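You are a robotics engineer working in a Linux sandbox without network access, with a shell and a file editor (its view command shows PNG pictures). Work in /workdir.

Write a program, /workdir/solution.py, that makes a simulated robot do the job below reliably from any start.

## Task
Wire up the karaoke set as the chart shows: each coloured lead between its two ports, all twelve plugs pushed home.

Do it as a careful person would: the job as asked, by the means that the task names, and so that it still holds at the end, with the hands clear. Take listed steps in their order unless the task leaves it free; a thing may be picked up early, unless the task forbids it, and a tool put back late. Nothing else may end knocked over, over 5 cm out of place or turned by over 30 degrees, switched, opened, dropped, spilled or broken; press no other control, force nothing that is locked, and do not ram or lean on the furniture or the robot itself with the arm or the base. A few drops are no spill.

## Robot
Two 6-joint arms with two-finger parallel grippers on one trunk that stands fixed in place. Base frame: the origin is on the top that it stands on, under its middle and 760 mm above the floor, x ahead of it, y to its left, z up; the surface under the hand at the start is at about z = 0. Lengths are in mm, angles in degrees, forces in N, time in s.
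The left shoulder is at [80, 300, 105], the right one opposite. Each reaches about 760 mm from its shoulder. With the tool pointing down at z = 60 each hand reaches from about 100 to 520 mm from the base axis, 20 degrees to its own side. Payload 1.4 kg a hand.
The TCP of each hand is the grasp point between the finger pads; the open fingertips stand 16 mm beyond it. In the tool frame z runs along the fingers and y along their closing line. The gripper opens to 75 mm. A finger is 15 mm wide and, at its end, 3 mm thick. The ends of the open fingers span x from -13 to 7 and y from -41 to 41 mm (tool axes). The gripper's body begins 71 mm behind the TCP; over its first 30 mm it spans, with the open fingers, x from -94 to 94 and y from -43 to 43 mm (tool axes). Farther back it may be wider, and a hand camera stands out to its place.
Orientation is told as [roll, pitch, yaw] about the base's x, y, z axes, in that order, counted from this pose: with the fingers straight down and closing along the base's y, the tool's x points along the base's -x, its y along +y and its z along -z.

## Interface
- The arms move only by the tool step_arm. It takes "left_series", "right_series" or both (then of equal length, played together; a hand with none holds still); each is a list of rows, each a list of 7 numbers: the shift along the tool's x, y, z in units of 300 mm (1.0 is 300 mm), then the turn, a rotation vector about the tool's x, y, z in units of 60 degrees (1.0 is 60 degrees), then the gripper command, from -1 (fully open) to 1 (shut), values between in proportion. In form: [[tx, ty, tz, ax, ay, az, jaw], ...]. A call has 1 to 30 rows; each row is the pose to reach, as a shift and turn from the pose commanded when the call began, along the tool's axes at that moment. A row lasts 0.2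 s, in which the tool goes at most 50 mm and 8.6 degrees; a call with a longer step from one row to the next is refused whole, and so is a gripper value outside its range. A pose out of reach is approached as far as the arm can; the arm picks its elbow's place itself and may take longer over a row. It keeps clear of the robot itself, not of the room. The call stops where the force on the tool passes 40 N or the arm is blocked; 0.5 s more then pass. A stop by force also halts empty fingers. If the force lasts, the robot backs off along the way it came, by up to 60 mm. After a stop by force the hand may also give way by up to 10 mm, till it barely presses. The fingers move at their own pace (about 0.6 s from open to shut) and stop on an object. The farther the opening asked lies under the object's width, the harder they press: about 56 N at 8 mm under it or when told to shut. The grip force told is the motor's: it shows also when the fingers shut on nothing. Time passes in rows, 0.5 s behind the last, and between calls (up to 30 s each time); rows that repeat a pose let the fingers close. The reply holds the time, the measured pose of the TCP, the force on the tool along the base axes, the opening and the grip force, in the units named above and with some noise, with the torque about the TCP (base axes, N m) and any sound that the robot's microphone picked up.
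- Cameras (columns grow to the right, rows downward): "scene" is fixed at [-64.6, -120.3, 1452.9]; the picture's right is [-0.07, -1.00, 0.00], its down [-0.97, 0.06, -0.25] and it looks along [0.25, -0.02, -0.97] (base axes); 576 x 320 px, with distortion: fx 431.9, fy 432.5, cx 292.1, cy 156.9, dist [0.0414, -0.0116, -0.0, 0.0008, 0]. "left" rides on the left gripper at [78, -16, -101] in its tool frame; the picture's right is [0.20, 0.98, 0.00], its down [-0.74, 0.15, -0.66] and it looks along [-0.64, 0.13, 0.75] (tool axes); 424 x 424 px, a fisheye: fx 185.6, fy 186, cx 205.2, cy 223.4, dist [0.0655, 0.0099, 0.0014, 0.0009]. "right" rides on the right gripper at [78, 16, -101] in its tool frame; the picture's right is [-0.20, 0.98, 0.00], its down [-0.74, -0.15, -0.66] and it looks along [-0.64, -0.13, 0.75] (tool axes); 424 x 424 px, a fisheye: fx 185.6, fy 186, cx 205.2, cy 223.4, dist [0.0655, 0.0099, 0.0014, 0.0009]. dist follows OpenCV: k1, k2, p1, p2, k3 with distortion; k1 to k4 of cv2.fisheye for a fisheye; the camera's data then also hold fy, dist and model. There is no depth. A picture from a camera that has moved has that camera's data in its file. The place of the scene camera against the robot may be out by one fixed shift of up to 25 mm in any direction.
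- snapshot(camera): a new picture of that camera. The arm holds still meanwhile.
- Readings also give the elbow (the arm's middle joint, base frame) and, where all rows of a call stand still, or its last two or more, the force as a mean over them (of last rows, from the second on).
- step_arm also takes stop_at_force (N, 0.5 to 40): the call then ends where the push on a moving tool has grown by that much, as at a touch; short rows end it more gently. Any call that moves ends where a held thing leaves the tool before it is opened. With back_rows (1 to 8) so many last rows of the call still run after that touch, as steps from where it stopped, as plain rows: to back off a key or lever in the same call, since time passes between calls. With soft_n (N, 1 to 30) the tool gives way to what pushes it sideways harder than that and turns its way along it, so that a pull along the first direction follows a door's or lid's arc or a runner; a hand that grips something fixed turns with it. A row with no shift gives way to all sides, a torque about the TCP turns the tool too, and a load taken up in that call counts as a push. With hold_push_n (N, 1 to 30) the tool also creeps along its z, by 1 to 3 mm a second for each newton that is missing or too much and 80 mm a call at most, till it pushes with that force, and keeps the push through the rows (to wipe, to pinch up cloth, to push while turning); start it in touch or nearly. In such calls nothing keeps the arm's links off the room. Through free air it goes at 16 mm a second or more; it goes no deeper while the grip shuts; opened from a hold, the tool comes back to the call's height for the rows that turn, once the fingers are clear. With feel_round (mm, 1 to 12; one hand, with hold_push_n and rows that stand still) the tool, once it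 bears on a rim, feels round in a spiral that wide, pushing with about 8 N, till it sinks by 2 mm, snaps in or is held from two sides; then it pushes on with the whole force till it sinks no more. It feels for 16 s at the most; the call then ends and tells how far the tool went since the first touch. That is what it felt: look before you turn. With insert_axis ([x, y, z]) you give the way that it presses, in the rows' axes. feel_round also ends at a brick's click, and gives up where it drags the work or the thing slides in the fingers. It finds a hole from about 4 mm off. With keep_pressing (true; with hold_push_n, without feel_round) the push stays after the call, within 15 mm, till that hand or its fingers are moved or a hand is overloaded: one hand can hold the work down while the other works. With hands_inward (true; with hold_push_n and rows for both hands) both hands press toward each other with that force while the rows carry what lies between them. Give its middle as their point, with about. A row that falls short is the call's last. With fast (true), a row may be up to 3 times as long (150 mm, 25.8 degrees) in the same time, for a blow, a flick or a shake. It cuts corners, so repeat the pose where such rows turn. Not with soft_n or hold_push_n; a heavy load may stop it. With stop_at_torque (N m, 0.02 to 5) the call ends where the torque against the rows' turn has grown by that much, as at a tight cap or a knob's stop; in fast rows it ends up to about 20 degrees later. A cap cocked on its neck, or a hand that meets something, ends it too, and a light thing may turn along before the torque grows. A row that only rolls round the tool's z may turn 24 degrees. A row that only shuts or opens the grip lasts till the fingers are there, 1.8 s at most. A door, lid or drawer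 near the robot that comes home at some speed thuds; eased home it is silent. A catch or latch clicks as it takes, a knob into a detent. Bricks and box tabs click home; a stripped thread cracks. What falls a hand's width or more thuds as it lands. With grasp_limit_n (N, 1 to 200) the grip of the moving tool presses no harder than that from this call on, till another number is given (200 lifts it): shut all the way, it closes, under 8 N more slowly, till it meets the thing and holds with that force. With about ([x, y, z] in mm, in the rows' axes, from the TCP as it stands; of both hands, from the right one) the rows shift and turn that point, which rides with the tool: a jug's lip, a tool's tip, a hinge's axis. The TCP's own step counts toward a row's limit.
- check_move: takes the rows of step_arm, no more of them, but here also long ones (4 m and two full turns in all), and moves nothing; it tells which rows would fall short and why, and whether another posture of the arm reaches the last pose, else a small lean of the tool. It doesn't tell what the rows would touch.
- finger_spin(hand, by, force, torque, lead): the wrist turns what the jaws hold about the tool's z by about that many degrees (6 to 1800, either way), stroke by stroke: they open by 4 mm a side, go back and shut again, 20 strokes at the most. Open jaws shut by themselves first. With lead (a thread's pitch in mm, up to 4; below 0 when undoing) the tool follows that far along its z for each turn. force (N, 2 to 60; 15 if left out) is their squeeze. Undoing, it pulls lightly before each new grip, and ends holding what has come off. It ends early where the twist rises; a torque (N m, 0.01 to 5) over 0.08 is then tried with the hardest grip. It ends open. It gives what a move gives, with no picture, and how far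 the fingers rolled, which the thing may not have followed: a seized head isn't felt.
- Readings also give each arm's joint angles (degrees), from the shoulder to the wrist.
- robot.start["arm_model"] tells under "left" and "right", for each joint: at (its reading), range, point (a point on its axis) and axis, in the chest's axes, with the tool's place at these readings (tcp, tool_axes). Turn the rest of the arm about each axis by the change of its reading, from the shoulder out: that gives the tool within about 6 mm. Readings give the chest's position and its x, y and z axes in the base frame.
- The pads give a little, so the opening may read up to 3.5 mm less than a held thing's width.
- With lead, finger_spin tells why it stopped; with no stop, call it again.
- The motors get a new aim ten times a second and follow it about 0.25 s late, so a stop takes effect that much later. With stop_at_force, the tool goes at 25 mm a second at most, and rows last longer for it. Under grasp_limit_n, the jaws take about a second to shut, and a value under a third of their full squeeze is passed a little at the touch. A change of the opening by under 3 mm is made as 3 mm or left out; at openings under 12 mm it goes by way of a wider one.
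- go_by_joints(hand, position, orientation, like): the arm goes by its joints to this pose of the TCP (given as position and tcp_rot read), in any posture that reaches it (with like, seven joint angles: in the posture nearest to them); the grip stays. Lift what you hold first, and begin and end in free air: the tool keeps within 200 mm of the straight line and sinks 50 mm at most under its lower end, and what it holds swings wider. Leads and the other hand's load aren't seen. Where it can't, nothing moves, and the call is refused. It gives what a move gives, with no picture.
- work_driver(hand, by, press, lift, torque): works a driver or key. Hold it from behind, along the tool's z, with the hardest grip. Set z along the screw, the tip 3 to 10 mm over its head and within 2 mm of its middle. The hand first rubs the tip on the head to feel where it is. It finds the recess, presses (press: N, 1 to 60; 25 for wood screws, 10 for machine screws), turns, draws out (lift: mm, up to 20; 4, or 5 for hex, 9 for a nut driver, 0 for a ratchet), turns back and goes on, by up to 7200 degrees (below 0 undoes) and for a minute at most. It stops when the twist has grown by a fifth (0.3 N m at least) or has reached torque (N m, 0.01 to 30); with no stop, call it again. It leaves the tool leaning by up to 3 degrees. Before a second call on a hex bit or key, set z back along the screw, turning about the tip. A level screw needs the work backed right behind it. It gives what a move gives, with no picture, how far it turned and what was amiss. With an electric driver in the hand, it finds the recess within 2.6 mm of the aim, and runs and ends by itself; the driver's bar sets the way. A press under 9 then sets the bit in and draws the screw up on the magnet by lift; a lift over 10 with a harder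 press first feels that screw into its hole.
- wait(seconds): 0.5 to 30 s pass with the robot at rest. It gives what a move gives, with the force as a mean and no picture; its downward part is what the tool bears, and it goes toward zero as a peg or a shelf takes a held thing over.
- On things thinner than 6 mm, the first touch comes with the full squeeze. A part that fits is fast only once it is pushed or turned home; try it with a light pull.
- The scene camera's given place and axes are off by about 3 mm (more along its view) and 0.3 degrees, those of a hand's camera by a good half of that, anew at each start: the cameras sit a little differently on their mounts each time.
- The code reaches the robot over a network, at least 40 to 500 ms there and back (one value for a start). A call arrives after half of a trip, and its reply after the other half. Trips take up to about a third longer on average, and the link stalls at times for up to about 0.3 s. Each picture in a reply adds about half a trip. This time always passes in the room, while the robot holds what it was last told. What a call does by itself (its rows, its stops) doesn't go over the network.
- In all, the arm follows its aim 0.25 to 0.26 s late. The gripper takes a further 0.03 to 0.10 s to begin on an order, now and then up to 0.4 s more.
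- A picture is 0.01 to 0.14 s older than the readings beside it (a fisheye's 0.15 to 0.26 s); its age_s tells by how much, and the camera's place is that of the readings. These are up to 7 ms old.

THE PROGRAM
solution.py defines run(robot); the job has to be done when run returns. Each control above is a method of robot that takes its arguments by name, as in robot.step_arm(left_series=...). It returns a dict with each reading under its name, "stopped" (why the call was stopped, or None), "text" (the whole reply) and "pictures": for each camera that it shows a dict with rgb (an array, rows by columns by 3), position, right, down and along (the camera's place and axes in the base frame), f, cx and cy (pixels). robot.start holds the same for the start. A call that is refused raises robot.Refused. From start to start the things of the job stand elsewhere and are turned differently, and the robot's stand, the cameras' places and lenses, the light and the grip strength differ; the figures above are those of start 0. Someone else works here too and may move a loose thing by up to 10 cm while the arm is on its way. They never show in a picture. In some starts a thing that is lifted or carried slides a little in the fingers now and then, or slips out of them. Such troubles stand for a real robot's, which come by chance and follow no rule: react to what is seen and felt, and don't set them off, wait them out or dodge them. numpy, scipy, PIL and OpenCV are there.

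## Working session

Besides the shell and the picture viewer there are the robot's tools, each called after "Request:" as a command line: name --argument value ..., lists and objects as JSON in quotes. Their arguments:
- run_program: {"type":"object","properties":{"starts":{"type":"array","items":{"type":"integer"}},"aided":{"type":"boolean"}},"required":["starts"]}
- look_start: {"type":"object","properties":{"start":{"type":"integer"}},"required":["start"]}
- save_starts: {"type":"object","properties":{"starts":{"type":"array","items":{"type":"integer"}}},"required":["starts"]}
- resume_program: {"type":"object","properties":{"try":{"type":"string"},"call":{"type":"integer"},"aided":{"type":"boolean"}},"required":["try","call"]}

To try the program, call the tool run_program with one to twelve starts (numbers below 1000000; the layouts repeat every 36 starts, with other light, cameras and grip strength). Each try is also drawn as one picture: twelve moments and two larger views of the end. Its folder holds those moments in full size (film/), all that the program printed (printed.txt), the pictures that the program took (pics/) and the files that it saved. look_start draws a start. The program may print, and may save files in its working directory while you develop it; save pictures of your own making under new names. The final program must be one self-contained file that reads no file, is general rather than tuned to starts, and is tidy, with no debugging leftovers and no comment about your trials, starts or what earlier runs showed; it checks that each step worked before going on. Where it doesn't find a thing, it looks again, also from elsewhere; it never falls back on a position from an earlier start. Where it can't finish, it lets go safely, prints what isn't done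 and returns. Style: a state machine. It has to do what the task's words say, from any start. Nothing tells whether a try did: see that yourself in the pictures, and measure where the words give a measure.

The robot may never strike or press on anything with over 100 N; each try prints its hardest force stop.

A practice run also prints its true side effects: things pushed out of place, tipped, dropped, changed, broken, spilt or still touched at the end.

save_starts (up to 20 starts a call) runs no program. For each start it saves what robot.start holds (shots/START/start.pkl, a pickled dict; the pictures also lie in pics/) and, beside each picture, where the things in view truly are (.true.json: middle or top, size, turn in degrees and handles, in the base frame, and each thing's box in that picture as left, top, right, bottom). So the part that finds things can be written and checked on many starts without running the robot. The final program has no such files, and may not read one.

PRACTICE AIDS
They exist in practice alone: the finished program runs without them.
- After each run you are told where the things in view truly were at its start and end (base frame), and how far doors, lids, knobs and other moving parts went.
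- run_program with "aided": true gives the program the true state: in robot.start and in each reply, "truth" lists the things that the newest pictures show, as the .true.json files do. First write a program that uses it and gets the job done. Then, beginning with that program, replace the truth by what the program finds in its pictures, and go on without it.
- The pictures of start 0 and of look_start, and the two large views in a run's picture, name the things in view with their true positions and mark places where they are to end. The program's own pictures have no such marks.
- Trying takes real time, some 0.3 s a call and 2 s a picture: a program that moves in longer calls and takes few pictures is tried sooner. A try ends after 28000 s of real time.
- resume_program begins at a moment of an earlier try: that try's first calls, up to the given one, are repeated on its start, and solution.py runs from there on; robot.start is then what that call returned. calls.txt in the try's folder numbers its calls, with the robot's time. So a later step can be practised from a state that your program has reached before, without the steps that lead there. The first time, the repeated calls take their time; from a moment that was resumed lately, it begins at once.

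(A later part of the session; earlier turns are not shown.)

```bash
cd /workdir && cat src/70_job.py
```

```text
# ---------------------------------------------------------------- the job

# Each lead's port on the mixer, then its other box and its port there.
CHART = {"blue": ("OUT L", "LEFT", "IN"), "yellow": ("MIC 1", "MICS", "A"), "green": ("MIC 2", "MICS", "B"),
         "purple": ("MUSIC L", "MUSIC", "L"), "red": ("MUSIC R", "MUSIC", "R"), "orange": ("OUT R", "RIGHT", "IN")}
PLUGGING_TILTS = (46, 42, 39)
SHIFTING_TILTS = (0, -15, -30, 20, 46)
PLUGGING_GRASP = 8.0  # how far behind the middle of its body a plug is held to be plugged in
OPEN, FORK = 25.0, 6.0  # openings that pass over a plug's body, and over its cord only
FORK_LEAD = 15.0  # how far the fingers' front edge stands ahead of the TCP
HOVER, STANDOFF = 45.0, 14.0
SEARCH = [(0, 0), (0, 0), (0, 0), (0, 1.4), (0, -1.4), (1.3, 0.5), (-1.3, 0.5), (0, 2.8), (0, 4.2), (0, -2.8), (0, 5.6),
          (1.8, 2.2), (-1.8, 2.2), (-1.8, -1.5), (1.8, -1.5), (0, -4.2)]
BLOWS = [(35, 35), (45, 50), (45, 60), (45, 60), (55, 70), (55, 70), (55, 80), (55, 80)]  # run-up, follow-through
HOME_GAP = 2.0
MOST_TURNS = 8


class Socket:
    """A port and how far its plug has got. The gap is that between panel and plug, None while the port is empty."""

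    def __init__(self, colour, box, label):
        self.colour, self.box, self.label = colour, box, label
        self.gap, self.snapped, self.checked = None, False, False
        self.turns = self.troubles = self.shifts = self.blows = 0

    def __str__(self):
        return f"the {self.colour} plug for {self.box.name} {self.label}"

    @property
    def port(self):
        return self.box.port(self.label)

    @property
    def way(self):
        return heading(self.box.yaw)

    @property
    def home(self):
        return self.gap is not None and self.gap < HOME_GAP

    def plug_at(self, gap):
        return Plug(self.colour, [*(self.port - (gap + BODY_LENGTH / 2) * self.way), 0, self.box.yaw])

    def measure(self, view):
        """Reads the gap off a picture that the box was tracked in. Tells whether the picture settles it."""
        trials = [self.plug_at(gap) for gap in np.arange(0, self.plug_at(0).pin, 2)]
        plug = max(trials, key=lambda trial: trial.likeness(view))
        if plug.likeness(view) < 0.25:
            self.gap, self.snapped = None, False
            return True
        plug.covariance = np.diag([4, 1.5, 0.3, 1, 2]) ** 2
        if not plug.track(view, 4):
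            return False
        gap = (self.port - plug.middle) @ self.way - BODY_LENGTH / 2
        self.seen_gap = gap
        self.gap = 0.0 if self.snapped and gap < 2 * HOME_GAP else gap
        return True


class Wiring:
    """The state machine. Each state is a method that returns the next one."""

    def __init__(self, robot):
        self.robot, self.arms = robot, [Arm(robot, "left"), Arm(robot, "right")]
        self.boxes, self.sockets, self.loose = {}, [], []
        self.surveys = self.searches = 0
        self.arm = self.socket = self.plug = self.spot = self.held = self.tilt = None

    def run(self):
        state = self.survey
        while state:
            try:
                state = state()
            except (Trouble, self.robot.Refused) as trouble:
                print(f"While at '{state.__name__}': {trouble}")
                state = {self.recover: self.finish, self.finish: None}.get(state, self.recover)

    # ---- states that look and decide

    def survey(self):
        """Looks along the row with both hands, finds the boxes and the plugs and calibrates the arms."""
        self.surveys += 1
        views, sightings = [], []

        def look_from(arm, y):
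            yaw = (0, 15, -15)[self.surveys % 3 - 1]
            for x, z, tilt in ((290, 200, 44), (280, 140, 18))[:1 if y < 0 else 2]:
                arm.move((np.array([x, y * arm.outward, z]), tool_axes(tilt, yaw)))
                views.append(arm.look())
                sightings.extend((views[-1], box) for box in find_boxes(views[-1], list(PANELS)))

        for arm in self.arms:
            arm.move(self.parking(arm))
            arm.grip(OPEN)
        for arm in self.arms:
            for y in (300, 130, -20):
                look_from(arm, y)
            arm.move(self.parking(arm))
        middles = [box.pose[1] for _, box in sightings if box.name == "MIXER"]
        for arm, y in product(self.arms, (450, 600)):
            if not middles or y < np.median(middles) * arm.outward + 500:
                look_from(arm, y)
                arm.move(raised((arm.position, arm.axes), 60), self.parking(arm))
        missing = set(PANELS) - {box.name for _, box in sightings}
        if missing:
            print("Not found:", ", ".join(sorted(missing)))
            return self.survey if self.surveys < 3 else self.finish
        self.boxes = calibrate(self.arms, sightings)
        self.sockets = [Socket(colour, self.boxes[name], label) for colour, (on_mixer, other, on_other) in CHART.items()
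                        for name, label in (("MIXER", on_mixer), (other, on_other))]
        for view in views:
            view.shift(*view.arm.chain.forward(view.joints)[:2])
            self.note_plugs(view)
        return self.choose

    def choose(self):
        """Picks the next plug: one whose cord will not bury another that is still loose."""
        self.spot = None
        waiting = [socket for socket in self.sockets if not socket.home and socket.turns < MOST_TURNS]
        started = [socket for socket in waiting if socket.gap is not None]
        pairs = {socket: plug for socket, plug in self.pairs().items() if socket in waiting}
        if started:
            return self.take_on(started[0], None, self.verify)
        if len(pairs) < len(waiting) and self.searches < 2:
            return self.search
        if not pairs:
            unchecked = [socket for socket in self.sockets if socket.home and not socket.checked]
            return self.take_on(unchecked[0], None, self.verify) if unchecked else self.finish
        for socket in pairs:
            if not self.tilts_at(socket) and socket.turns < 2:
                return self.take_on(socket, None, self.make_room)
        buried = {socket: [other for other in pairs if other is not socket and other.shifts < 2
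                           and is_swept(pairs[other], plug, socket.plug_at(0))] for socket, plug in pairs.items()}
        socket = min(pairs, key=lambda socket: (socket.troubles, len(buried[socket]), socket.box.name == "MIXER",
                                                 np.linalg.norm(socket.port - pairs[socket].middle)))
        self.in_the_way = bool(buried[socket])
        socket = (buried[socket] or [socket])[0]
        return self.take_on(socket, pairs[socket], self.locate)

    def search(self):
        """Looks over the table in front of the row until every loose plug is known."""
        self.searches += 1
        low, high = self.boxes["RIGHT"].pose[1] - 120, self.boxes["LEFT"].pose[1] + 120
        for y in np.linspace(low, high, 7 + self.searches):
            if len(self.loose) < sum(socket.gap is None for socket in self.sockets):
                self.use(self.arms[int(y < 0)])
                self.look_down_on(np.array([260 + 30 * self.searches, y, 0]))
        return self.choose

    def make_room(self):
        """Turns a box that stands half behind its neighbour, by pushing one end of its front, until the hand fits."""
        arm, socket, box = self.arm, self.socket, self.socket.box
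        self.look_at_port()
        others = [other for other in self.boxes.values() if other is not box]
        blocker = min(others, key=lambda other: self.room_at(socket, PLUGGING_TILTS[0], [Block.of_box(other)]))
        side = math.copysign(1, (blocker.pose[:3] - box.pose[:3]) @ heading(box.yaw + 90))
        first_yaw, force = box.yaw, 5.0
        arm.grip(0)

        def touch(beyond):
            place = box.place([side * (box.panel.half_width - 20), 12]) + beyond * heading(box.yaw - 20 * side)
            axes = tool_axes(52, side * max(side * box.yaw, 5))
            return place - axes @ [-1, 0, 18], axes

        self.travel(raised(touch(-20), 15))
        self.track_box(arm.look())
        arm.move(touch(-4), exact=True)
        for _ in range(20):
            self.track_box(arm.look())
            turned = side * (box.yaw - first_yaw)
            if turned > 27 or self.room_at(socket, PLUGGING_TILTS[0], [Block.of_box(blocker)]) > 14:
                break
            position, axes = touch(6)
            arm.press(position, axes, force * heading(box.yaw - 20 * side), position + axes @ [-1, 0, 18], wiggle=0.5)
            if np.linalg.norm(position - arm.position) > 4:
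                force = min(force + 1.5, 16)
        arm.move(raised(touch(-25), 10))
        self.look_at_port()
        return self.choose

    def locate(self):
        """Finds the plug anew from above and settles how to hold it: to plug it in, or first to lay it elsewhere."""
        view = self.look_down_on(self.plug.middle)
        seen = [plug for plug in self.loose if plug.colour == self.plug.colour and plug.seen_from is view.eye
                and np.linalg.norm(plug.middle - self.plug.middle) < 40]
        if not seen:
            self.socket.troubles += 1
            return self.choose
        self.plug, self.searches = seen[0], 0
        tilts = [] if self.in_the_way else self.tilts_at(self.socket)
        self.tilt = next((tilt for tilt in tilts if self.can_grasp(self.plug, tilt, PLUGGING_GRASP)), None)
        if self.tilt is None:
            self.socket.shifts += 1
            self.tilt = next((tilt for tilt in SHIFTING_TILTS if self.can_grasp(self.plug, tilt, 0)), None)
            if self.tilt is None:
                raise Trouble(f"no way to take {self.socket}")
            self.spot = self.free_spot(view)
        return self.pick

    def verify(self):
        """Looks at a port from above to see how far its plug is in."""
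        socket = self.socket
        for aside in (0, 35, -35):
            if socket.measure(self.look_at_port(aside)):
                break
        socket.checked = True
        if socket.gap is None:
            raise Trouble(f"{socket} is not in its port")
        return self.choose if socket.home or socket.blows == len(BLOWS) else self.knock

    # ---- states that handle a plug

    def pick(self):
        arm, plug = self.arm, self.plug

        def pose(height):
            return raised(grasp_pose(plug, self.tilt, 0 if self.spot else PLUGGING_GRASP), height)

        self.travel(pose(HOVER), exact=True)
        if not plug.track(arm.look(), 6):
            raise Trouble(f"{self.socket} is no longer where it was")
        arm.move(pose(15), exact=True)
        plug.track(arm.look(), 3)
        self.touch_down(pose(0))
        arm.grip(0)
        self.held = HeldPlug(plug, arm.position, arm.axes)
        self.loose.remove(plug)
        self.check_hold()
        for socket in self.sockets:
            socket.checked = False
        arm.move(pose(12))
        if self.spot:
            return self.lay_down
        if not self.held.track(arm.look(), 6):
            raise Trouble(f"{self.socket} does not show between the fingers")
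        self.first_hold = self.held.middle
        return self.carry

    def lay_down(self):
        """Lays the held plug on the table, at the spot chosen for it or else where it came from."""
        spot = self.spot or self.plug
        pose = grasp_pose(spot, self.tilt, 0 if self.spot else PLUGGING_GRASP)
        self.travel(raised(pose, HOVER))
        self.check_hold()
        self.arm.move(raised(pose, 8), exact=True)
        self.touch_down(pose)
        self.let_go()
        self.loose.append(spot)
        return self.choose

    def carry(self):
        """Brings the plug before its port, making sure on the way that the box still stands there."""
        socket = self.socket
        position, axes = self.plugging_pose(STANDOFF + 45)
        self.travel((np.array([max(position[0], LANE - 5), position[1], 130]), axes))
        self.check_hold()
        self.note_boxes(self.arm.look(), socket.box)
        self.travel(raised(self.plugging_pose(STANDOFF), 20))
        self.sight()
        return self.enter

    def enter(self):
        """Lines the pin up with the port by sight, then feels for the hole."""
        arm, socket = self.arm, self.socket
        for gap in (8, 5, 4, 4, 4):
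            arm.move(self.plugging_pose(gap), exact=True)
            miss = self.sight()
            if np.linalg.norm(self.held.middle - self.first_hold) > 1.3:
                raise Trouble(f"{socket} has slid in the fingers")
            if gap < 8 and np.linalg.norm(np.cross(miss, socket.way)) < 0.5:
                break
        arm.move(self.plugging_pose(1.5), exact=True)
        self.sight()
        gap = self.press(0, 0)
        for step, (aside, up) in enumerate(SEARCH):
            gap = self.press(gap, min(1 + step, 3.5), aside, up)
            if gap < -2.5:
                for force in (3.5, 5, 6.5):
                    if gap > -5.5:
                        gap = self.press(gap, force, aside, up)
            if gap < -5.5:
                self.held.point_at(socket.port, arm.position, arm.axes)
                return self.push
        raise Trouble(f"{socket} did not find its hole")

    def push(self):
        """Pushes ever harder until the plug snaps home or the box begins to slide."""
        arm, socket = self.arm, self.socket
        gap, force, first_place = (socket.port - self.tip()) @ socket.way, 3.5, socket.port
        socket.snapped = False
        for _ in range(30):
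            before, gap = gap, self.press(gap - 2, force)
            socket.gap = max(gap + self.held.pin, HOME_GAP)
            if socket.snapped or force > 22 or (socket.port - first_place) @ socket.way > 3.5:
                break
            if before - gap < 1.5:
                force += 1.5
        arm.relax()
        self.let_go()
        return self.verify

    def knock(self):
        """Taps the plug home with the fingers forked over its cord: a light box slides under a push, less under a tap."""
        arm, socket = self.arm, self.socket

        def pose(beyond):
            back = socket.gap + BODY_LENGTH + FORK_LEAD - beyond
            return socket.port - back * socket.way - 3 * UP, tool_axes(PLUGGING_TILTS[0], socket.box.yaw)

        self.travel(raised(pose(-16), 38))
        self.track_box(arm.look())
        arm.move(pose(-16), exact=True)
        self.track_box(arm.look())
        arm.move(pose(-16), exact=True)
        arm.grip(FORK)
        run_up, follow_through = BLOWS[socket.blows]
        socket.blows += 1
        run_up = next((length for length in range(run_up, 16, -6) if arm.can_follow(pose(-length - 3))), 16)
        arm.move(pose(-run_up))
        arm.tap(pose(follow_through), pose(-12))
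        socket.snapped = "snap" in arm.heard
        self.let_go()
        return self.verify

    def recover(self):
        """Frees the hand after a step that failed, laying down what it holds."""
        arm = self.arm
        if self.socket is None:
            return self.survey if self.surveys < 3 else self.finish
        self.socket.troubles += 1
        if self.held and self.socket.gap is None and arm.opening > self.held.radius:
            try:
                depth = (self.tip() - self.socket.port) @ self.socket.way
                if arm.position[2] > PORT_HEIGHT and np.linalg.norm(self.tip() - self.socket.port) < STANDOFF:
                    arm.move((arm.position - (depth + STANDOFF) * self.socket.way, arm.axes))
                return self.lay_down()
            except Trouble as trouble:
                print(f"While laying a plug down: {trouble}")
        self.let_go()
        return self.choose

    def finish(self):
        for socket in self.sockets:
            if not socket.home:
                print(f"Not done: {socket} is {'not plugged in' if socket.gap is None else 'not pushed home'}.")
        if not self.sockets:
            print("Not done: no lead is plugged in.")
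        if self.arm:
            self.let_go()
            self.travel(self.parking(self.arm))

    # ---- what is where

    def note_plugs(self, view):
        """Brings the list of loose plugs up to date with a picture."""
        found = find_plugs(view)
        loose = []
        for colour in COLOURS:
            seated = [socket.plug_at(socket.gap).middle - view.eye for socket in self.sockets
                      if socket.colour == colour and socket.gap is not None]
            new = [plug for plug in found if plug.colour == colour and all(
                np.linalg.norm(np.cross(unit(plug.middle - view.eye), sight)) > 15 for sight in seated)]
            old = [plug for plug in self.loose if plug.colour == colour and not self.is_gone(plug, view)
                   and all(np.linalg.norm(plug.middle - other.middle) > 20 for other in new)]
            old.sort(key=lambda plug: -np.linalg.norm(plug.middle - view.eye))
            loose += (new + old)[:2 - len(seated)]
        self.loose = loose

    @staticmethod
    def is_gone(plug, view):
        near = np.linalg.norm(plug.middle - view.eye) < 300
        return near and not plug.sample(view, view.hidden, [-30, 0, 30], [0]).any() and not np.any(
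            plug.sample(view, view.colour, [-8, 0, 8], [-6, 0, 6]) == plug.label)

    def note_boxes(self, view, needed=None):
        """Follows the boxes that a picture should show, and searches it for those that have moved."""
        lost = []
        for box in self.boxes.values():
            sight = box.pose[:3] - view.eye
            if box is needed or (np.linalg.norm(sight) < 330 and unit(sight) @ box.inward > 0.6):
                if not box.track(view, 8, [other for other in self.boxes.values() if other is not box]):
                    lost.append(box.name)
        for found in find_boxes(view, lost) if lost else []:
            vars(self.boxes[found.name]).update(vars(found))
            lost.remove(found.name)
        if needed and needed.name in lost:
            raise Trouble(f"{needed.name} is not in sight")

    def track_box(self, view):
        """Follows the box in work, which may have been pushed."""
        box = self.socket.box
        box.covariance = box.covariance + np.diag([25, 4, 4, 0, 0, 0.5])
        others = [other for other in self.boxes.values() if other is not box]
        if not (box.track(view, 4, others) or box.track(view, 16, others)):
            raise Trouble(f"lost sight of {box.name}")

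    def pairs(self):
        """The loose plug for each empty socket, matched from left to right."""
        pairs = {}
        for colour in COLOURS:
            plugs = sorted((plug for plug in self.loose if plug.colour == colour), key=lambda plug: plug.middle[1])
            empty = sorted((socket for socket in self.sockets if socket.colour == colour and socket.gap is None),
                           key=lambda socket: socket.port[1])
            if len(plugs) < len(empty):
                empty = [min(empty, key=lambda socket: np.linalg.norm(socket.port - plug.middle)) for plug in plugs]
            pairs.update(zip(empty, plugs))
        return pairs

    def blocks(self):
        return [Block.of_box(box) for box in self.boxes.values()] + [
            Block.of_plug(socket.plug_at(socket.gap)) for socket in self.sockets
            if socket.gap is not None and socket is not self.socket]

    # ---- planning

    def take_on(self, socket, plug, state):
        self.socket, self.plug = socket, plug
        socket.turns += 1
        self.use(self.arm_for(socket, plug))
        return state

    def arm_for(self, socket, plug=None):
        y = socket.port[1] + (plug.middle[1] if plug else 0)
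        return self.arms[int(y < 0)]

    def room_at(self, socket, tilt, blocks):
        """How near the hand comes to the blocks while it plugs a socket."""
        poses = [grasp_pose(socket.plug_at(gap), tilt, PLUGGING_GRASP) for gap in (0, 25, 50)]
        return clearance(hand_shape(self.arm_for(socket), OPEN), poses + [raised(pose, -13) for pose in poses[1:]], blocks)

    def tilts_at(self, socket):
        """The tilts at which the hand fits before a port."""
        others = [Block.of_box(box) for box in self.boxes.values() if box is not socket.box]
        return [tilt for tilt in PLUGGING_TILTS if self.room_at(socket, tilt, [Block.of_box(socket.box)]) > 3
                and self.room_at(socket, tilt, others) > (5 if socket.turns < 2 else -2)]

    def can_grasp(self, plug, tilt, behind):
        pose = grasp_pose(plug, tilt, behind)
        poses = [raised(pose, height) for height in (HOVER, HOVER / 2, 0)]
        return clearance(hand_shape(self.arm, OPEN), poses, self.blocks()) > 4 and self.arm.can_take(*poses)

    def free_spot(self, view):
        """A bare place on the table from which the plug can be taken and plugged in, out of the other cords' way."""
        plug, socket, blocks = self.plug, self.socket, self.blocks()
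        others = {other: loose for other, loose in self.pairs().items() if other is not socket}
        mate = next(other for other in self.sockets if other.colour == socket.colour and other is not socket)
        far_end = others[mate].middle if mate in others else mate.port
        leash = max(np.linalg.norm(far_end - end) for end in (plug.middle, socket.port)) + 30

        def cost(spot):
            buried = sum(is_swept(spot, loose, other.plug_at(0)) + is_swept(loose, plug, spot) for other, loose in others.items())
            return (np.linalg.norm(spot.middle - plug.middle) + 0.5 * np.linalg.norm(spot.middle - socket.port)
                    + 200 * buried + 2500 * clutter(view, spot, (-40, 40), 24))

        spots = [Plug(plug.colour, [x, plug.middle[1] + dy, plug.radius, 0, 0])
                 for x, dy in product(range(250, 391, 20), range(-180, 181, 12))]
        spots = [spot for spot in spots if np.linalg.norm(spot.middle - far_end) < leash
                 and min(block.distance(np.array([spot.middle, spot.tip])) for block in blocks) > 16]
        for spot in sorted(spots, key=cost)[:40]:
            if self.can_grasp(spot, PLUGGING_TILTS[0], PLUGGING_GRASP + 8) and self.can_grasp(spot, self.tilt, 0):
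                return spot
        raise Trouble(f"no free place for {socket}")

    def plugging_pose(self, gap, aside=0.0, up=0.0):
        """The tool's pose that holds the pin's tip so far before the port."""
        socket = self.socket
        tip = socket.port - gap * socket.way + aside * np.cross(UP, socket.way) + up * UP
        return self.held.tool_pose(tip, socket.way, self.tilt)

    @staticmethod
    def parking(arm):
        return np.array([290, 300 * arm.outward, 200]), tool_axes(44, 0)

    # ---- moving and sensing

    def use(self, arm):
        if self.arm not in (None, arm):
            self.travel(self.parking(self.arm))
        self.arm = arm

    def travel(self, goal, exact=False):
        """Takes the working hand to a pose by the shortest route that keeps clear of the boxes and the trunk."""
        arm, blocks = self.arm, self.blocks()
        shape = hand_shape(arm, arm.opening, self.held)
        ways = routes((arm.position, arm.axes), goal)
        for allowed in (0, -4):
            for way in ways:
                if route_margin(shape, way, blocks) >= allowed and arm.can_follow(*way[1:]):
                    return arm.move(*way[1:], exact=exact)
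        raise Trouble(f"no clear way for the {arm.side} hand to {np.round(goal[0])}")

    def look_down_on(self, place):
        self.travel((np.array([np.clip(place[0] - 5, 270, 330), place[1], 135]), tool_axes(10, 0)))
        view = self.arm.look()
        self.note_boxes(view)
        self.note_plugs(view)
        return view

    def look_at_port(self, aside=0):
        socket = self.socket
        self.arm.grip(OPEN)
        position = socket.port - 60 * socket.way + aside * np.cross(UP, socket.way)
        self.travel((np.array([max(position[0], 285), position[1], 115]), tool_axes(25, socket.box.yaw)))
        view = self.arm.look()
        socket.box.covariance = socket.box.covariance + np.diag([100, 25, 0, 0, 0, 9])
        self.note_boxes(view, socket.box)
        return view

    def touch_down(self, pose):
        """Lowers the hand until the fingertips rest on the table."""
        for depth in (1.5, 3.5, 5.5, 7.5):
            position, axes = raised(pose, -depth)
            self.arm.press(position, axes, np.zeros(3), position, wiggle=0.6)
            if self.arm.position[2] - position[2] > 1:
                break

    def let_go(self):
        arm = self.arm
        arm.grip(OPEN)
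        self.held = None
        if arm.position[2] < 60:
            arm.move(raised((arm.position, arm.axes), 62 - arm.position[2]))

    def check_hold(self):
        if abs(self.arm.opening - (2 * self.held.radius - 1.3)) > 1.8:
            raise Trouble(f"the fingers do not hold {self.socket} by its body")

    def tip(self):
        return self.held.in_room(self.held.tip, self.arm.position, self.arm.axes)

    def sight(self):
        """Takes a picture of the port and the held plug. Returns the way from the pin's tip to the port."""
        self.check_hold()
        view = self.arm.look()
        self.track_box(view)
        self.held.track(view, 4)
        return self.socket.port - self.tip()

    def press(self, gap, force, aside=0.0, up=0.0):
        """Presses the pin toward the panel, its tip being so far from it. Returns how far from it the tip ends."""
        socket = self.socket
        self.arm.press(*self.plugging_pose(gap, aside, up), force * socket.way, self.tip())
        socket.snapped |= "snap" in self.arm.heard
        return self.sight() @ socket.way


def run(robot):
    Wiring(robot).run()
```

```bash
cd /workdir && cat dev.py xh.py x1.py tt.sh rv.py; ls runs | tail -8; ls runs/032_start0 | head -20
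```

```text
# ---- dev harness
import pickle, time, functools, traceback
np.set_printoptions(precision=1,suppress=True,linewidth=200)
LOG=[]; CALLS=[0]; TR=open('trace.txt','w')
def tr(*a): print('%4d'%CALLS[0],*a,file=TR,flush=True)
class Rec:
    def __init__(s,robot): s.r=robot; s.start=dict(robot.start); s.Refused=robot.Refused; s.keep('start',{},robot.start)
    def keep(s,n,k,o): LOG.append((n,k,{a:({c:{x:y for x,y in p.items() if x!='rgb'} for c,p in b.items()} if a=='pictures' else b) for a,b in o.items()}))
    def __getattr__(s,n):
        def f(**k):
            try: o=getattr(s.r,n)(**k)
            except s.Refused as e: tr('REFUSED',n,e); raise
            CALLS[0]+=1; s.keep(n,k,o)
            if o.get('stopped') or o.get('heard') or 'out of reach' in o['text']: tr('   !',o.get('stopped'),o.get('heard'),[l[:160] for l in o['text'].split('\n') if 'reach' in l])
            return o
        return f
def wrap(cls,name,before=None,after=None):
    f=getattr(cls,name)
    @functools.wraps(f)
    def g(s,*a,**k):
        if before: before(s,*a,**k)
        try: o=f(s,*a,**k)
        except Trouble as e:
            if before: tr('   TROUBLE',e)
            raise
        if after: after(s,o,*a,**k)
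        return o
    setattr(cls,name,g)
def snap_state(s):
    d={k:v for k,v in vars(s).items() if k!='robot'}; rs=[a.robot for a in s.arms]
    for a in s.arms: a.robot=None
    STATES.append((CALLS[0],pickle.loads(pickle.dumps(plain(d)))))
    for a,r in zip(s.arms,rs): a.robot=r
def plain(o,memo=None):
    memo={} if memo is None else memo
    if isinstance(o,(Arm,Chain,Box,Plug,Socket)):
        if id(o) not in memo:
            memo[id(o)]=d={'__cls':type(o).__name__}; d.update({k:plain(v,memo) for k,v in vars(o).items() if k!='panel'})
        return memo[id(o)]
    if isinstance(o,dict): return {k:plain(v,memo) for k,v in o.items()}
    if isinstance(o,list): return [plain(v,memo) for v in o]
    return o
def unplain(o,memo=None):
    memo={} if memo is None else memo
    if isinstance(o,dict) and '__cls' in o:
        if id(o) not in memo:
            memo[id(o)]=x=object.__new__(globals()[o['__cls']]); vars(x).update({k:unplain(v,memo) for k,v in o.items() if k!='__cls'})
            if isinstance(x,Box): x.panel=PANELS[x.name]
        return memo[id(o)]
    if isinstance(o,dict): return {k:unplain(v,memo) for k,v in o.items()}
    if isinstance(o,list): return [unplain(v,memo) for v in o]
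    return o
STATES=[]
def boxes(s): return ' '.join('%s(%.0f,%.0f,%.1f)'%(n,*b.pose[[0,1,5]]) for n,b in sorted(s.boxes.items(),key=lambda k:-k[1].pose[1]))
def loose(s): return ' '.join('%s(%.0f,%.0f,%.0f)'%(p.colour[:2],*p.pose[[0,1,4]]) for p in sorted(s.loose,key=lambda p:-p.pose[1]))
def entering(name):
    def f(s):
        snap_state(s); STATES[-1]+=(name,)
        if name!='choose': tr(name.upper(),s.socket,s.arm and s.arm.side,*(('tilt',s.tilt,s.plug.pose,'spot',s.spot and s.spot.pose[:2]) if name=='pick' else ()))
    return f
for name in 'survey choose search make_room locate verify pick lay_down carry enter push knock recover finish'.split():
    wrap(Wiring,name,entering(name),(lambda s,o:tr(boxes(s),'\n    ',loose(s))) if name in('survey','finish','make_room','search') else None)
def on_sight(s,e):
    w=s.socket.way; tr('     gap %.1f side %.1f up %.1f'%(e@w,e@np.cross(UP,w),e[2]),'F',getattr(s,'_F',''),'box',s.socket.box.pose[[0,1,2,5]],'held',s.held.pose[1:],'%.2f'%getattr(s.held,'fit',0),'f',s.arm.force); s._F=''
wrap(Wiring,'sight',None,on_sight)
wrap(Wiring,'press',lambda s,*a:setattr(s,'_F',np.array(a[1:])))
wrap(Wiring,'touch_down',None,lambda s,o,p:tr('     down',s.arm.position-p[0],'f',s.arm.force))
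wrap(Socket,'measure',None,lambda s,o,v:tr('     measure',o,s.gap and round(s.gap,1),'seen %.1f'%getattr(s,'seen_gap',99),s.snapped,s.box.pose[[0,1,5]]))
def run(robot):
    r=Rec(robot); t=time.time()
    try:
        if RESUME:
            job=object.__new__(Wiring); call,d,name=[x for x in pickle.load(open(RESUME[0],'rb')) if x[0]==RESUME[1]][0]
            vars(job).update(unplain(d)); job.robot=r; CALLS[0]=call
            for a in job.arms: a.robot=r; a._read(robot.start) if a.side+'_position' in robot.start else None
            job.survey=getattr(job,name)
        else: job=Wiring(r)
        job.run()
    except Exception: tr(traceback.format_exc()); raise
    finally:
        tr('real time %.0f'%(time.time()-t)); pickle.dump(LOG,open('log.pkl','wb')); pickle.dump(STATES,open('states.pkl','wb'))
RESUME=None

def restore(robot,path,call):
    r=Rec(robot); job=object.__new__(Wiring); call,d,name=[x for x in pickle.load(open(path,'rb')) if x[0]==call][0]
    vars(job).update(unplain(d)); job.robot=r; CALLS[0]=call
    for a in job.arms: a.robot=r
    return job
def truth(job,look=True):
    if look: job.arm.look()
    T=LOG[-1][2].get('truth') or []; s=job.socket
    near=lambda ts:min(ts,key=lambda t:np.linalg.norm(np.array(t['centre'])-s.port)) if ts else None
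    p=near([t for t in T if t['name']==s.colour+' plug']); b=near([t for t in T if 'plug' not in t['name'] and 'lead' not in t['name'] and 'size' in t])
    return 'plug %s %s/%s box %s %s %s'%(p and p['centre'],p and p['yaw'],p and p['tilt'],b and b['name'],b and b['centre'],b and b['yaw'])
def run(robot):
    t=time.time()
    try: experiment(robot)
    except Exception: tr(traceback.format_exc())
    tr('real time %.0f'%(time.time()-t)); pickle.dump(LOG,open('log.pkl','wb'))

def twist(j,gap,vec,amp,force,pattern,lead=2):
    arm,s=j.arm,j.socket
    pos,ax=j.plugging_pose(gap-lead); tip=j.held.in_room(j.held.tip,pos,ax)-10*s.way
    aims=[]
    for k in pattern:
        R=turn(vec*amp*k); q=arm._solve(tip+R@(pos-tip),R@ax,arm.joints); aims.append(q+arm.sag+arm.chain.give(q,force*s.way,tip))
    arm.follow(aims); return j.sight()@s.way
def experiment(robot):
    j=restore(robot,'/workdir/st032.pkl',320); arm,s=j.arm,j.socket
    gap=-10
    for f in (6,10,10): gap=j.press(gap-2,f)
    P=[.5,1,.5,0,-.5,-1,-.5,0]*2+[0,0]
    for amp in (0,0,12,12,12,12,12,12,12):
        tr('roll',amp); gap=twist(j,gap,s.way,amp,10,P)
        if 'snap' in arm.heard: break
    print([k for k in LOG[-1][2]],[k for k in LOG[-2][2]])
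#!/bin/bash
d=${1:-$(ls -d runs/* | tail -1)}; sed -e 's/ (the readings.*//' -e 's/the \([a-z]*\) plug for/\1/' -e 's/  */ /g' -e 's/\[ /[/g' -e 's/ \]/]/g' $d/trace.txt | cut -c1-200
import pickle,json,glob,os,numpy as np,cv2
from sol import *
from mont import mont
np.set_printoptions(precision=1,suppress=True,linewidth=200)
def unplain(o,memo=None):
    memo={} if memo is None else memo
    if isinstance(o,dict) and '__cls' in o:
        if id(o) not in memo:
            memo[id(o)]=x=object.__new__(globals()[o['__cls']]); vars(x).update({k:unplain(v,memo) for k,v in o.items() if k!='__cls'})
            if isinstance(x,Box): x.panel=PANELS[x.name]
        return memo[id(o)]
    if isinstance(o,dict): return {k:unplain(v,memo) for k,v in o.items()}
    if isinstance(o,list): return [unplain(v,memo) for v in o]
    return o
class Run:
    def __init__(s,name):
        s.d=glob.glob(f'runs/{name}*')[0]; s.L=pickle.load(open(s.d+'/log.pkl','rb')); s.S=pickle.load(open(s.d+'/states.pkl','rb'))
        s.snaps=[i for i,x in enumerate(s.L) if x[0]=='snapshot']
        s.files=sorted((int(os.path.basename(f).split('_')[0]),f) for f in glob.glob(s.d+'/pics/*.png') if not os.path.basename(f).startswith('000'))
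        assert len(s.files)==len(s.snaps),(len(s.files),len(s.snaps))
    def state(s,call,after=False):
        c,d,n=[x for x in s.S if x[0]>=call][0] if after else [x for x in s.S if x[0]<=call][-1]
        j=object.__new__(Wiring); vars(j).update(unplain(d)); return j
    def view(s,call,job=None):
        k=max(i for i,c in enumerate(s.snaps) if c<=call); call=s.snaps[k]; job=job or s.state(max(call,[x[0] for x in s.S if x[2]=='choose'][0]))
        side=s.L[call][1]['camera']; p=dict(s.L[call][2]['pictures'][side]); p['rgb']=cv2.imread(s.files[k][1])[...,::-1]
        arm=[a for a in job.arms if a.side==side][0]; arm._read([o for n,_,o in s.L[:call] if 'left_position' in o][-1])
        class R:
            def snapshot(_,camera): return {'pictures':{camera:p}}
        arm.robot=R(); v=arm.look(); v.call=call; return v
def canvas(v,S=3): return cv2.resize(np.uint8(255*np.clip(v.rgb[...,::-1]/230,0,1)**.8),None,fx=S,fy=S,interpolation=cv2.INTER_CUBIC)
def poly(im,uv,S,col=(0,0,255),closed=False): cv2.polylines(im,[np.int32(((np.asarray(uv)+.5)*S-.5)*16)],closed,col,1,cv2.LINE_AA,4)
def dots(im,uv,S,col=(0,0,255)):
    for p in np.asarray(uv): cv2.circle(im,tuple(np.int32(((p+.5)*S-.5)*16)),20,col,-1,cv2.LINE_AA,4)
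def crop(im,v,pt,S,h):
    c=np.int32(v.project(pt)*S); im=cv2.copyMakeBorder(im,h,h,h,h,0); c=np.clip(c,0,im.shape[0]-2*h-1); o=im[c[1]:c[1]+2*h,c[0]:c[0]+2*h][::-1,::-1].copy()
    cv2.putText(o,str(v.call),(4,16),0,.55,(0,255,255),1); return o
030_start29
030_start3
030_start30
030_start7
031_start18
032_start0
033_start0
034_start0
calls.txt
film
film.png
log.pkl
pics
printed.txt
solution.py
states.pkl
trace.txt
```

```bash
cd /workdir && ./tt.sh runs/032_start0 | grep -v "^ *[0-9]* gap" | cut -c1-150 | head -130; ./tt.sh runs/034_start0 | cut -c1-140 | head -30
```

```text
 0 SURVEY None None
 35 TROUBLE the right arm cannot reach [280. -599. 200.]
 35 RECOVER None None
 35 SURVEY None None
 70 TROUBLE the right arm cannot reach [279. -599. 201.]
 70 RECOVER None None
 70 SURVEY None None
 106 LEFT(439,234,-0.3) MICS(439,74,-0.2) MIXER(349,-146,0.4) MUSIC(426,-366,1.9) RIGHT(457,-531,-6.7) 
 bl(214,322,3) ye(250,275,4) gr(284,237,-0) gr(281,-37,-2) ye(268,-86,-0) bl(246,-122,-0) or(215,-187,8) re(285,-230,-3) pu(265,-280,-11) pu(237,-543,
 106 LOCATE green MICS B left
 110 PICK green MICS B left tilt 46 [283.8 236.3 6.8 -1.4 -1.8] spot None
 116 down [2.2 -1.8 1.3] f [-1.2 1.5 3.7]
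 119 TROUBLE green MICS B does not show between the fingers
 119 RECOVER green MICS B left
 119 LAY_DOWN green MICS B left
 123 down [2. -0.1 1.3] f [-0.8 -0.4 0.4]
 127 LOCATE purple MUSIC L right
 131 PICK purple MUSIC L right tilt 46 [234.8 -543.6 4.8 -1.5 -6.5] spot None
 137 down [0.3 -1.1 1.1] f [-1.1 -0.5 2.8]
 140 CARRY purple MUSIC L right
 146 ENTER purple MUSIC L right
 164 PUSH purple MUSIC L right
 181 VERIFY purple MUSIC L right
 185 measure True 1.0 seen 1.0 False [429.1 -361.3 1.4]
 185 LOCATE red MUSIC R right
 189 PICK red MUSIC R right tilt 46 [283.8 -582.2 5.3 -0.7 -0.4] spot None
 195 down [-0. -0.9 1.5] f [-0.8 1.6 0.3]
 198 CARRY red MUSIC R right
 204 ENTER red MUSIC R right
 226 PUSH red MUSIC R right
 243 VERIFY red MUSIC R right
 247 measure False 2.8 seen 99.0 False [438.2 -366.7 3.6]
 251 measure True 3.5 seen 3.5 False [437.7 -366.3 3.8]
 251 KNOCK red MUSIC R right
 263 VERIFY red MUSIC R right
 267 measure True 2.9 seen 2.9 False [444.5 -368.6 5.2]
 267 KNOCK red MUSIC R right
 279 VERIFY red MUSIC R right
 283 measure True -0.3 seen -0.3 False [455.6 -370.5 8.1]
 283 LOCATE orange RIGHT IN right
 287 PICK orange RIGHT IN right tilt 46 [280.5 -622.5 6.4 -1.6 6.7] spot None
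 293 down [-0.1 -0.6 0.8] f [-0.5 -1.3 1.6]
 296 CARRY orange RIGHT IN right
 302 ENTER orange RIGHT IN right
 320 PUSH orange RIGHT IN right
 343 VERIFY orange RIGHT IN right
 347 measure True 8.6 seen 8.6 False [460.8 -531. -4.6]
 347 KNOCK orange RIGHT IN right
 359 VERIFY orange RIGHT IN right
 363 measure False 8.6 seen 8.6 False [462.5 -531.7 -4.6]
 367 measure False 8.6 seen 8.6 False [462.6 -531.4 -4.4]
 371 measure True 6.6 seen 6.6 False [461.3 -533.7 -4.7]
 371 KNOCK orange RIGHT IN right
 381 ! stopped in row 3 (right hand): the force on the tool passed its limit at 64 N
 381 TROUBLE the right arm was stopped: stopped in row 3 (right hand): the force on the tool passed its limit at 64 N
 381 RECOVER orange RIGHT IN right
 383 VERIFY orange RIGHT IN right
 387 measure False 6.6 seen 6.6 False [463.5 -532. -4.3]
 391 measure False 6.6 seen 6.6 False [464. -531.6 -4.2]
 395 measure True 7.0 seen 7.0 False [462.7 -534.2 -4.6]
 395 KNOCK orange RIGHT IN right
 405 ! stopped in row 3 (right hand): the force on the tool passed its limit at 151 N
 405 TROUBLE the right arm was stopped: stopped in row 3 (right hand): the force on the tool passed its limit at 151 N
 405 RECOVER orange RIGHT IN right
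 407 VERIFY orange RIGHT IN right
 411 measure True 6.6 seen 6.6 False [464.8 -532.6 -4.]
 411 KNOCK orange RIGHT IN right
 423 VERIFY orange RIGHT IN right
 427 measure False 6.6 seen 6.6 False [467.1 -533.2 -3.5]
 431 measure False 6.6 seen 6.6 False [467.6 -532.8 -3.7]
 435 measure False 6.6 seen 6.6 False [465.5 -535.1 -4.2]
 435 KNOCK orange RIGHT IN right
 445 ! None snap []
 447 VERIFY orange RIGHT IN right
 451 measure False 6.6 seen 6.6 True [468.8 -533.9 -3.5]
 455 measure False 6.6 seen 6.6 True [469.1 -533.5 -3.2]
 459 measure False 6.6 seen 6.6 True [467.6 -535.8 -4.]
 459 KNOCK orange RIGHT IN right
 469 ! stopped in row 3 (right hand): the force on the tool passed its limit at 60 N
 469 TROUBLE the right arm was stopped: stopped in row 3 (right hand): the force on the tool passed its limit at 60 N
 469 RECOVER orange RIGHT IN right
 471 VERIFY orange RIGHT IN right
 475 measure False 6.6 seen 6.6 True [471.2 -534.4 -3.]
 479 measure False 6.6 seen 6.6 True [472.1 -534.3 -2.7]
 483 measure False 6.6 seen 6.6 True [471. -536.4 -3.4]
 483 KNOCK orange RIGHT IN right
 495 VERIFY orange RIGHT IN right
 499 measure False 6.6 seen 6.6 False [486.1 -533.4 5.4]
 503 measure False 6.6 seen 6.6 False [512. -539.7 2.6]
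 507 measure False 6.6 seen 6.6 False [512.3 -543.4 0.8]
 507 KNOCK orange RIGHT IN right
 519 VERIFY orange RIGHT IN right
 523 measure False 6.6 seen 6.6 False [522.9 -538.5 -0.9]
 527 measure False 6.6 seen 6.6 False [522.9 -538.3 -0.6]
 531 measure True -1.1 seen -1.1 False [521.5 -540.7 -1.4]
 531 LOCATE red MIXER MUSIC R right
 535 PICK red MIXER MUSIC R right tilt 46 [283.3 -218.4 5.6 -0.6 -22.8] spot None
 541 down [3.6 3.6 1.8] f [-0.6 1.4 2.1]
 544 CARRY red MIXER MUSIC R right
 550 ENTER red MIXER MUSIC R right
 570 PUSH red MIXER MUSIC R right
 583 ! None snap []
 587 VERIFY red MIXER MUSIC R right
 591 measure True 0.0 seen -2.2 True [349.9 -145.1 0.4]
 591 LOCATE yellow MIXER MIC 1 right
 595 PICK yellow MIXER MIC 1 right tilt 46 [266.5 -80.9 6.2 -2.6 2.2] spot None
 601 down [1.8 1.9 1.] f [-1.9 -1.6 1.7]
 604 CARRY yellow MIXER MIC 1 right
 610 ENTER yellow MIXER MIC 1 right
 628 PUSH yellow MIXER MIC 1 right
 645 ! None snap []
 649 VERIFY yellow MIXER MIC 1 right
 653 measure False 2.0 seen 99.0 True [349.9 -144.9 0.3]
 657 measure False 2.0 seen 99.0 True [348.7 -143.3 0.6]
 661 measure False 2.0 seen 99.0 True [350.1 -144.7 0.4]
 661 KNOCK yellow MIXER MIC 1 right
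 673 VERIFY yellow MIXER MIC 1 right
 677 measure False 2.0 seen 99.0 False [349.7 -145.1 0.5]
 681 measure False 2.0 seen 99.0 False [348.4 -143.8 0.7]
 685 measure False 2.0 seen 99.0 False [349.7 -145.2 0.5]
 685 KNOCK yellow MIXER MIC 1 right
 697 VERIFY yellow MIXER MIC 1 right
 701 measure False 2.0 seen 99.0 False [352.2 -144.4 -0.7]
 705 measure False 2.0 seen 99.0 False [351.6 -143. -0.6]
 709 measure False 2.0 seen 99.0 False [352.2 -144.4 -0.7]
 709 KNOCK yellow MIXER MIC 1 right
 721 VERIFY yellow MIXER MIC 1 right
 725 measure False 2.0 seen 99.0 False [352.3 -145.4 -0.7]
 729 measure False 2.0 seen 99.0 False [351.2 -143.6 -0.5]
 733 measure False 2.0 seen 99.0 False [352.4 -145.5 -0.8]
 322 gap -11.9 side 0.0 up -0.2 F [6] box [459.1 -531. 28.9 -3.6] held [-0.7 -10.4 -1.9 -0.2] 0.80 f [-5.4 1.2 -2.1]
 324 gap -16.9 side -0.4 up -0.4 F [10] box [459.7 -530.3 29.7 -3.2] held [-0.5 -10.7 -1.9 -0.2] 0.75 f [-7.5 1.3 -1.8]
 326 gap -18.0 side -0.4 up -0.4 F [10] box [460.2 -530.6 29.4 -3.2] held [-0.8 -10.3 -1.9 -0.2] 0.90 f [-7.9 0.9 1.4]
 326 roll 0
 328 gap -18.0 side -0.6 up -0.4 F box [460.3 -530.5 29.2 -3.1] held [-0.7 -10.4 -1.9 -0.2] 0.80 f [-10.8 2. 0.8]
 328 roll 0
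 330 gap -18.2 side -0.5 up -0.3 F box [460.1 -530.5 29.3 -3.1] held [-0.8 -10.4 -1.9 -0.2] 0.75 f [-10.3 1.8 0.7]
 330 roll 12
 332 gap -21.3 side -0.4 up -0.5 F box [459.9 -531.3 29.3 -2.8] held [-0.8 -10.4 -1.9 -0.2] 0.50 f [-9.9 4.4 -2.5]
 332 roll 12
 334 gap -23.5 side -0.7 up -0.6 F box [460.1 -531.4 29.1 -2.7] held [-0.8 -10.4 -1.9 -0.2] 0.60 f [-11.6 5.3 -2.]
 334 roll 12
 336 gap -26.0 side -0.3 up -0.5 F box [460.3 -531.4 29. -2.8] held [-0.9 -10.5 -1.9 -0.2] 0.75 f [-10.7 4.6 -2.2]
 336 roll 12
 338 gap -28.4 side -0.3 up -0.7 F box [460.6 -531.8 28.8 -2.8] held [-0.9 -10.5 -1.9 -0.2] 0.65 f [-11.5 4.4 -0.5]
 338 roll 12
 339 ! None snap []
 340 gap -30.7 side -0.5 up -0.4 F box [460.4 -531.8 29.1 -2.7] held [-0.8 -10.4 -1.9 -0.2] 0.85 f [-11.7 5. -1.4]
 340 real time 123
```

```bash
cd /workdir && ls -t *.py | head -12; for f in $(ls -t t*.py | head -4); do echo "#### $f"; cat $f; done; cat data.py | head -40
```

```text
q.py
solution.py
sol.py
rv.py
x1.py
xh.py
dev.py
h3.py
t10.py
t9.py
t8.py
t7.py
#### t10.py
from t9 import *
import sol
from mont import mont
ims=[];A=[]
for run in sys.argv[1:]:
    r=Replay(run); arms=[Arm(r,'left'),Arm(r,'right')]; V=list(r.views(arms))
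    f=f'runs/{run}/chains.pkl'
    try: C=pickle.load(open(f,'rb'))
    except Exception:
        calibrate(arms,[(v,b) for v in V for b in find_boxes(v,list(PANELS))]); C=[a.chain for a in arms]; pickle.dump(C,open(f,'wb'))
    for a,c in zip(arms,C): a.chain=c
    T=truth0(int(run.split('start')[1])); E=[]
    for v in V:
        v.shift(*v.arm.chain.forward(v.joints)[:2])
        for p in find_plugs(v):
            c=[np.array(t[1:]) for t in T if t[0]==p.colour]
            if not c: continue
            e=p.pose[[0,1,2,4]]-min(c,key=lambda t:np.linalg.norm(t[:3]-p.middle))
            if np.linalg.norm(e[:3])>25 and p.colour!='yellow': continue
            if np.linalg.norm(e[:3])>25 or abs(e[3])>15:
                print('  false',run,v.call,p.colour,p.pose,'%.2f %.2f'%(p.fit,p.likeness(v)))
                S=5; im=canvas(v,S); drawplug(im,v,p,S); u=(v.project(p.middle)*S).astype(int); im=cv2.copyMakeBorder(im,150,150,150,150,0); ims.append(im[u[1]:u[1]+300,u[0]:u[0]+300][::-1,::-1])
            else: E.append([*e,p.pose[3],p.fit,v.arm.outward,getattr(p,'bias',0),p.label,np.linalg.norm(p.middle-v.eye),p.forwardness(v)])
    E=np.array(E); A.append(E)
    print(run,*['%d mean %s sd %s'%((E[:,6]==o).sum(),E[E[:,6]==o,:5].mean(0).round(1),E[E[:,6]==o,:5].std(0).round(1)) for o in (1,-1)])
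A=np.vstack(A)
print('fw',np.sort(A[:,10])[:6].round(2),np.median(A[:,10]).round(2))
for k in (1,3,4,5,6): print(COLOURS[k-1],'bias %.2f sd %.2f'%(A[A[:,8]==k,7].mean(),A[A[:,8]==k,7].std()),end='; ')
if ims: cv2.imwrite('v/f%s.png'%sys.argv[1][9:],mont(ims[:12],6))
#### t9.py
from t3 import *
import json,glob,re
def truth0(s):
    P=set()
    for f in glob.glob(f'shots/{s%36}/pics/*.true.json'):
        for q in plugs_true(list(json.load(open(f)).values())[1]): P.add((q[0],*(q[1]-q[2]*(2 if q[0] in SMALL_PLUGS else 10)),yaw_of(q[2])))
    return P
class Replay:
    def __init__(s,run): s.L=pickle.load(open(f'runs/{run}/log.pkl','rb')); s.start=s.L[0][2]
    def views(s,arms):
        for k,(n,a,o) in enumerate(s.L[1:],1):
            if n in('step_arm','go_by_joints','wait'):
                for arm in arms: arm._read(o)
            if n=='snapshot' and a['camera']!='scene':
                s.snapshot=lambda camera:o; v=[x for x in arms if x.side==a['camera']][0].look(); v.call=k; v.truth=o.get('truth'); yield v
if __name__=='__main__':
  for run in sys.argv[1:]:
    r=Replay(run); arms=[Arm(r,'left'),Arm(r,'right')]; V=list(r.views(arms)); S=[(v,b) for v in V for b in find_boxes(v,list(PANELS))]
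    B=calibrate(arms,S); T=truth0(int(run.split('start')[1])); E=[]
    print(run,' '.join('%d:%s'%(v.call,b.name) for v,b in S))
    for v in V:
        v.shift(*v.arm.chain.forward(v.joints)[:2])
        for p in find_plugs(v):
            c=[np.array(t[1:]) for t in T if t[0]==p.colour]
            if c:
                e=p.pose[[0,1,2,4]]-min(c,key=lambda t:np.linalg.norm(t[:3]-p.middle))
                if np.linalg.norm(e[:3])>25: print('  false',v.call,p.colour,p.pose,p.fit)
                else: E.append([*e,p.pose[3],p.fit,v.arm.outward,p.middle[1]])
    E=np.array(E)
    for o in (1,-1): print('  ',o,(E[:,6]==o).sum(),'mean',E[E[:,6]==o,:6].mean(0),'sd',E[E[:,6]==o,:6].std(0),'minfit',E[:,5].min().round(2))
#### t8.py
from t3 import *
V=loadviews('005_start9')
v=[v for v in V if v.call==30][0]; b=Box('MICS',[405.7,78.5,29,-1.5,3.8,3.5])
blind = v.hidden | cv2.dilate(np.uint8(v.colour > 0), disc(2))
for r in (8,4,2.5):
    m,s=b._marks(v,blind,r); o,ri,up,n=b.frame(b.pose); print(r,s)
    for c,ray,w in m:
        h=v.eye-o+ray*((o-v.eye)@n/(ray@n)); print('   ',np.array(c),np.array([h@ri,h@up])-c,w)
#### t7.py
import cv2,json,numpy as np
from mont import mont
def ortho(f,z=70,S=.42):
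    c=json.load(open(f+'.json')); im=cv2.imread(f+'.png')
    y,x=np.meshgrid(np.arange(720,-720,-1/S),np.arange(680,180,-1/S))
    P=np.dstack([x,y,0*x+z])-c['position']; R=np.array([c['right'],c['down'],c['along']]); q=P@R.T; u=q[...,:2]/q[...,2:]; r2=(u**2).sum(-1,keepdims=True)
    u=u*(1+c['dist'][0]*r2+c['dist'][1]*r2**2)*[c['f'],c['fy']]+[c['cx'],c['cy']]
    return np.uint8(255*(cv2.remap(im,np.float32(u),None,cv2.INTER_CUBIC)/255.)**.6)
if __name__=='__main__':
  for k in (0,1):
    ims=[]
    for s in range(18*k,18*k+18):
        im=ortho(f'shots/{s}/pics/000_scene'); cv2.putText(im,str(s),(5,20),0,.7,(0,0,255),2); ims.append(im)
    cv2.imwrite(f'v/o{k}.png',mont(ims,3))
from cam import *
def views(run):
    L=pickle.load(open(f'runs/{run}/log.pkl','rb')); out=[]; last=None
    for k,(n,a,o) in enumerate(L):
        if 'left_position' in o: last=o
        for h,p in o.get('pictures',{}).items():
            c=Cam(p); c.h=h; c.call=k; c.read=last; c.truth=o.get('truth'); c.pic=p; out.append(c)
    return out,L
def plugs_true(T):
    r=[]
    for t in T:
        if 'plug' in t['name']:
            a=np.radians(t['yaw']+90); r.append((t['name'].split()[0],np.array(t['centre']),np.array([np.cos(a),np.sin(a),0]),t['size']))
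    return r
```

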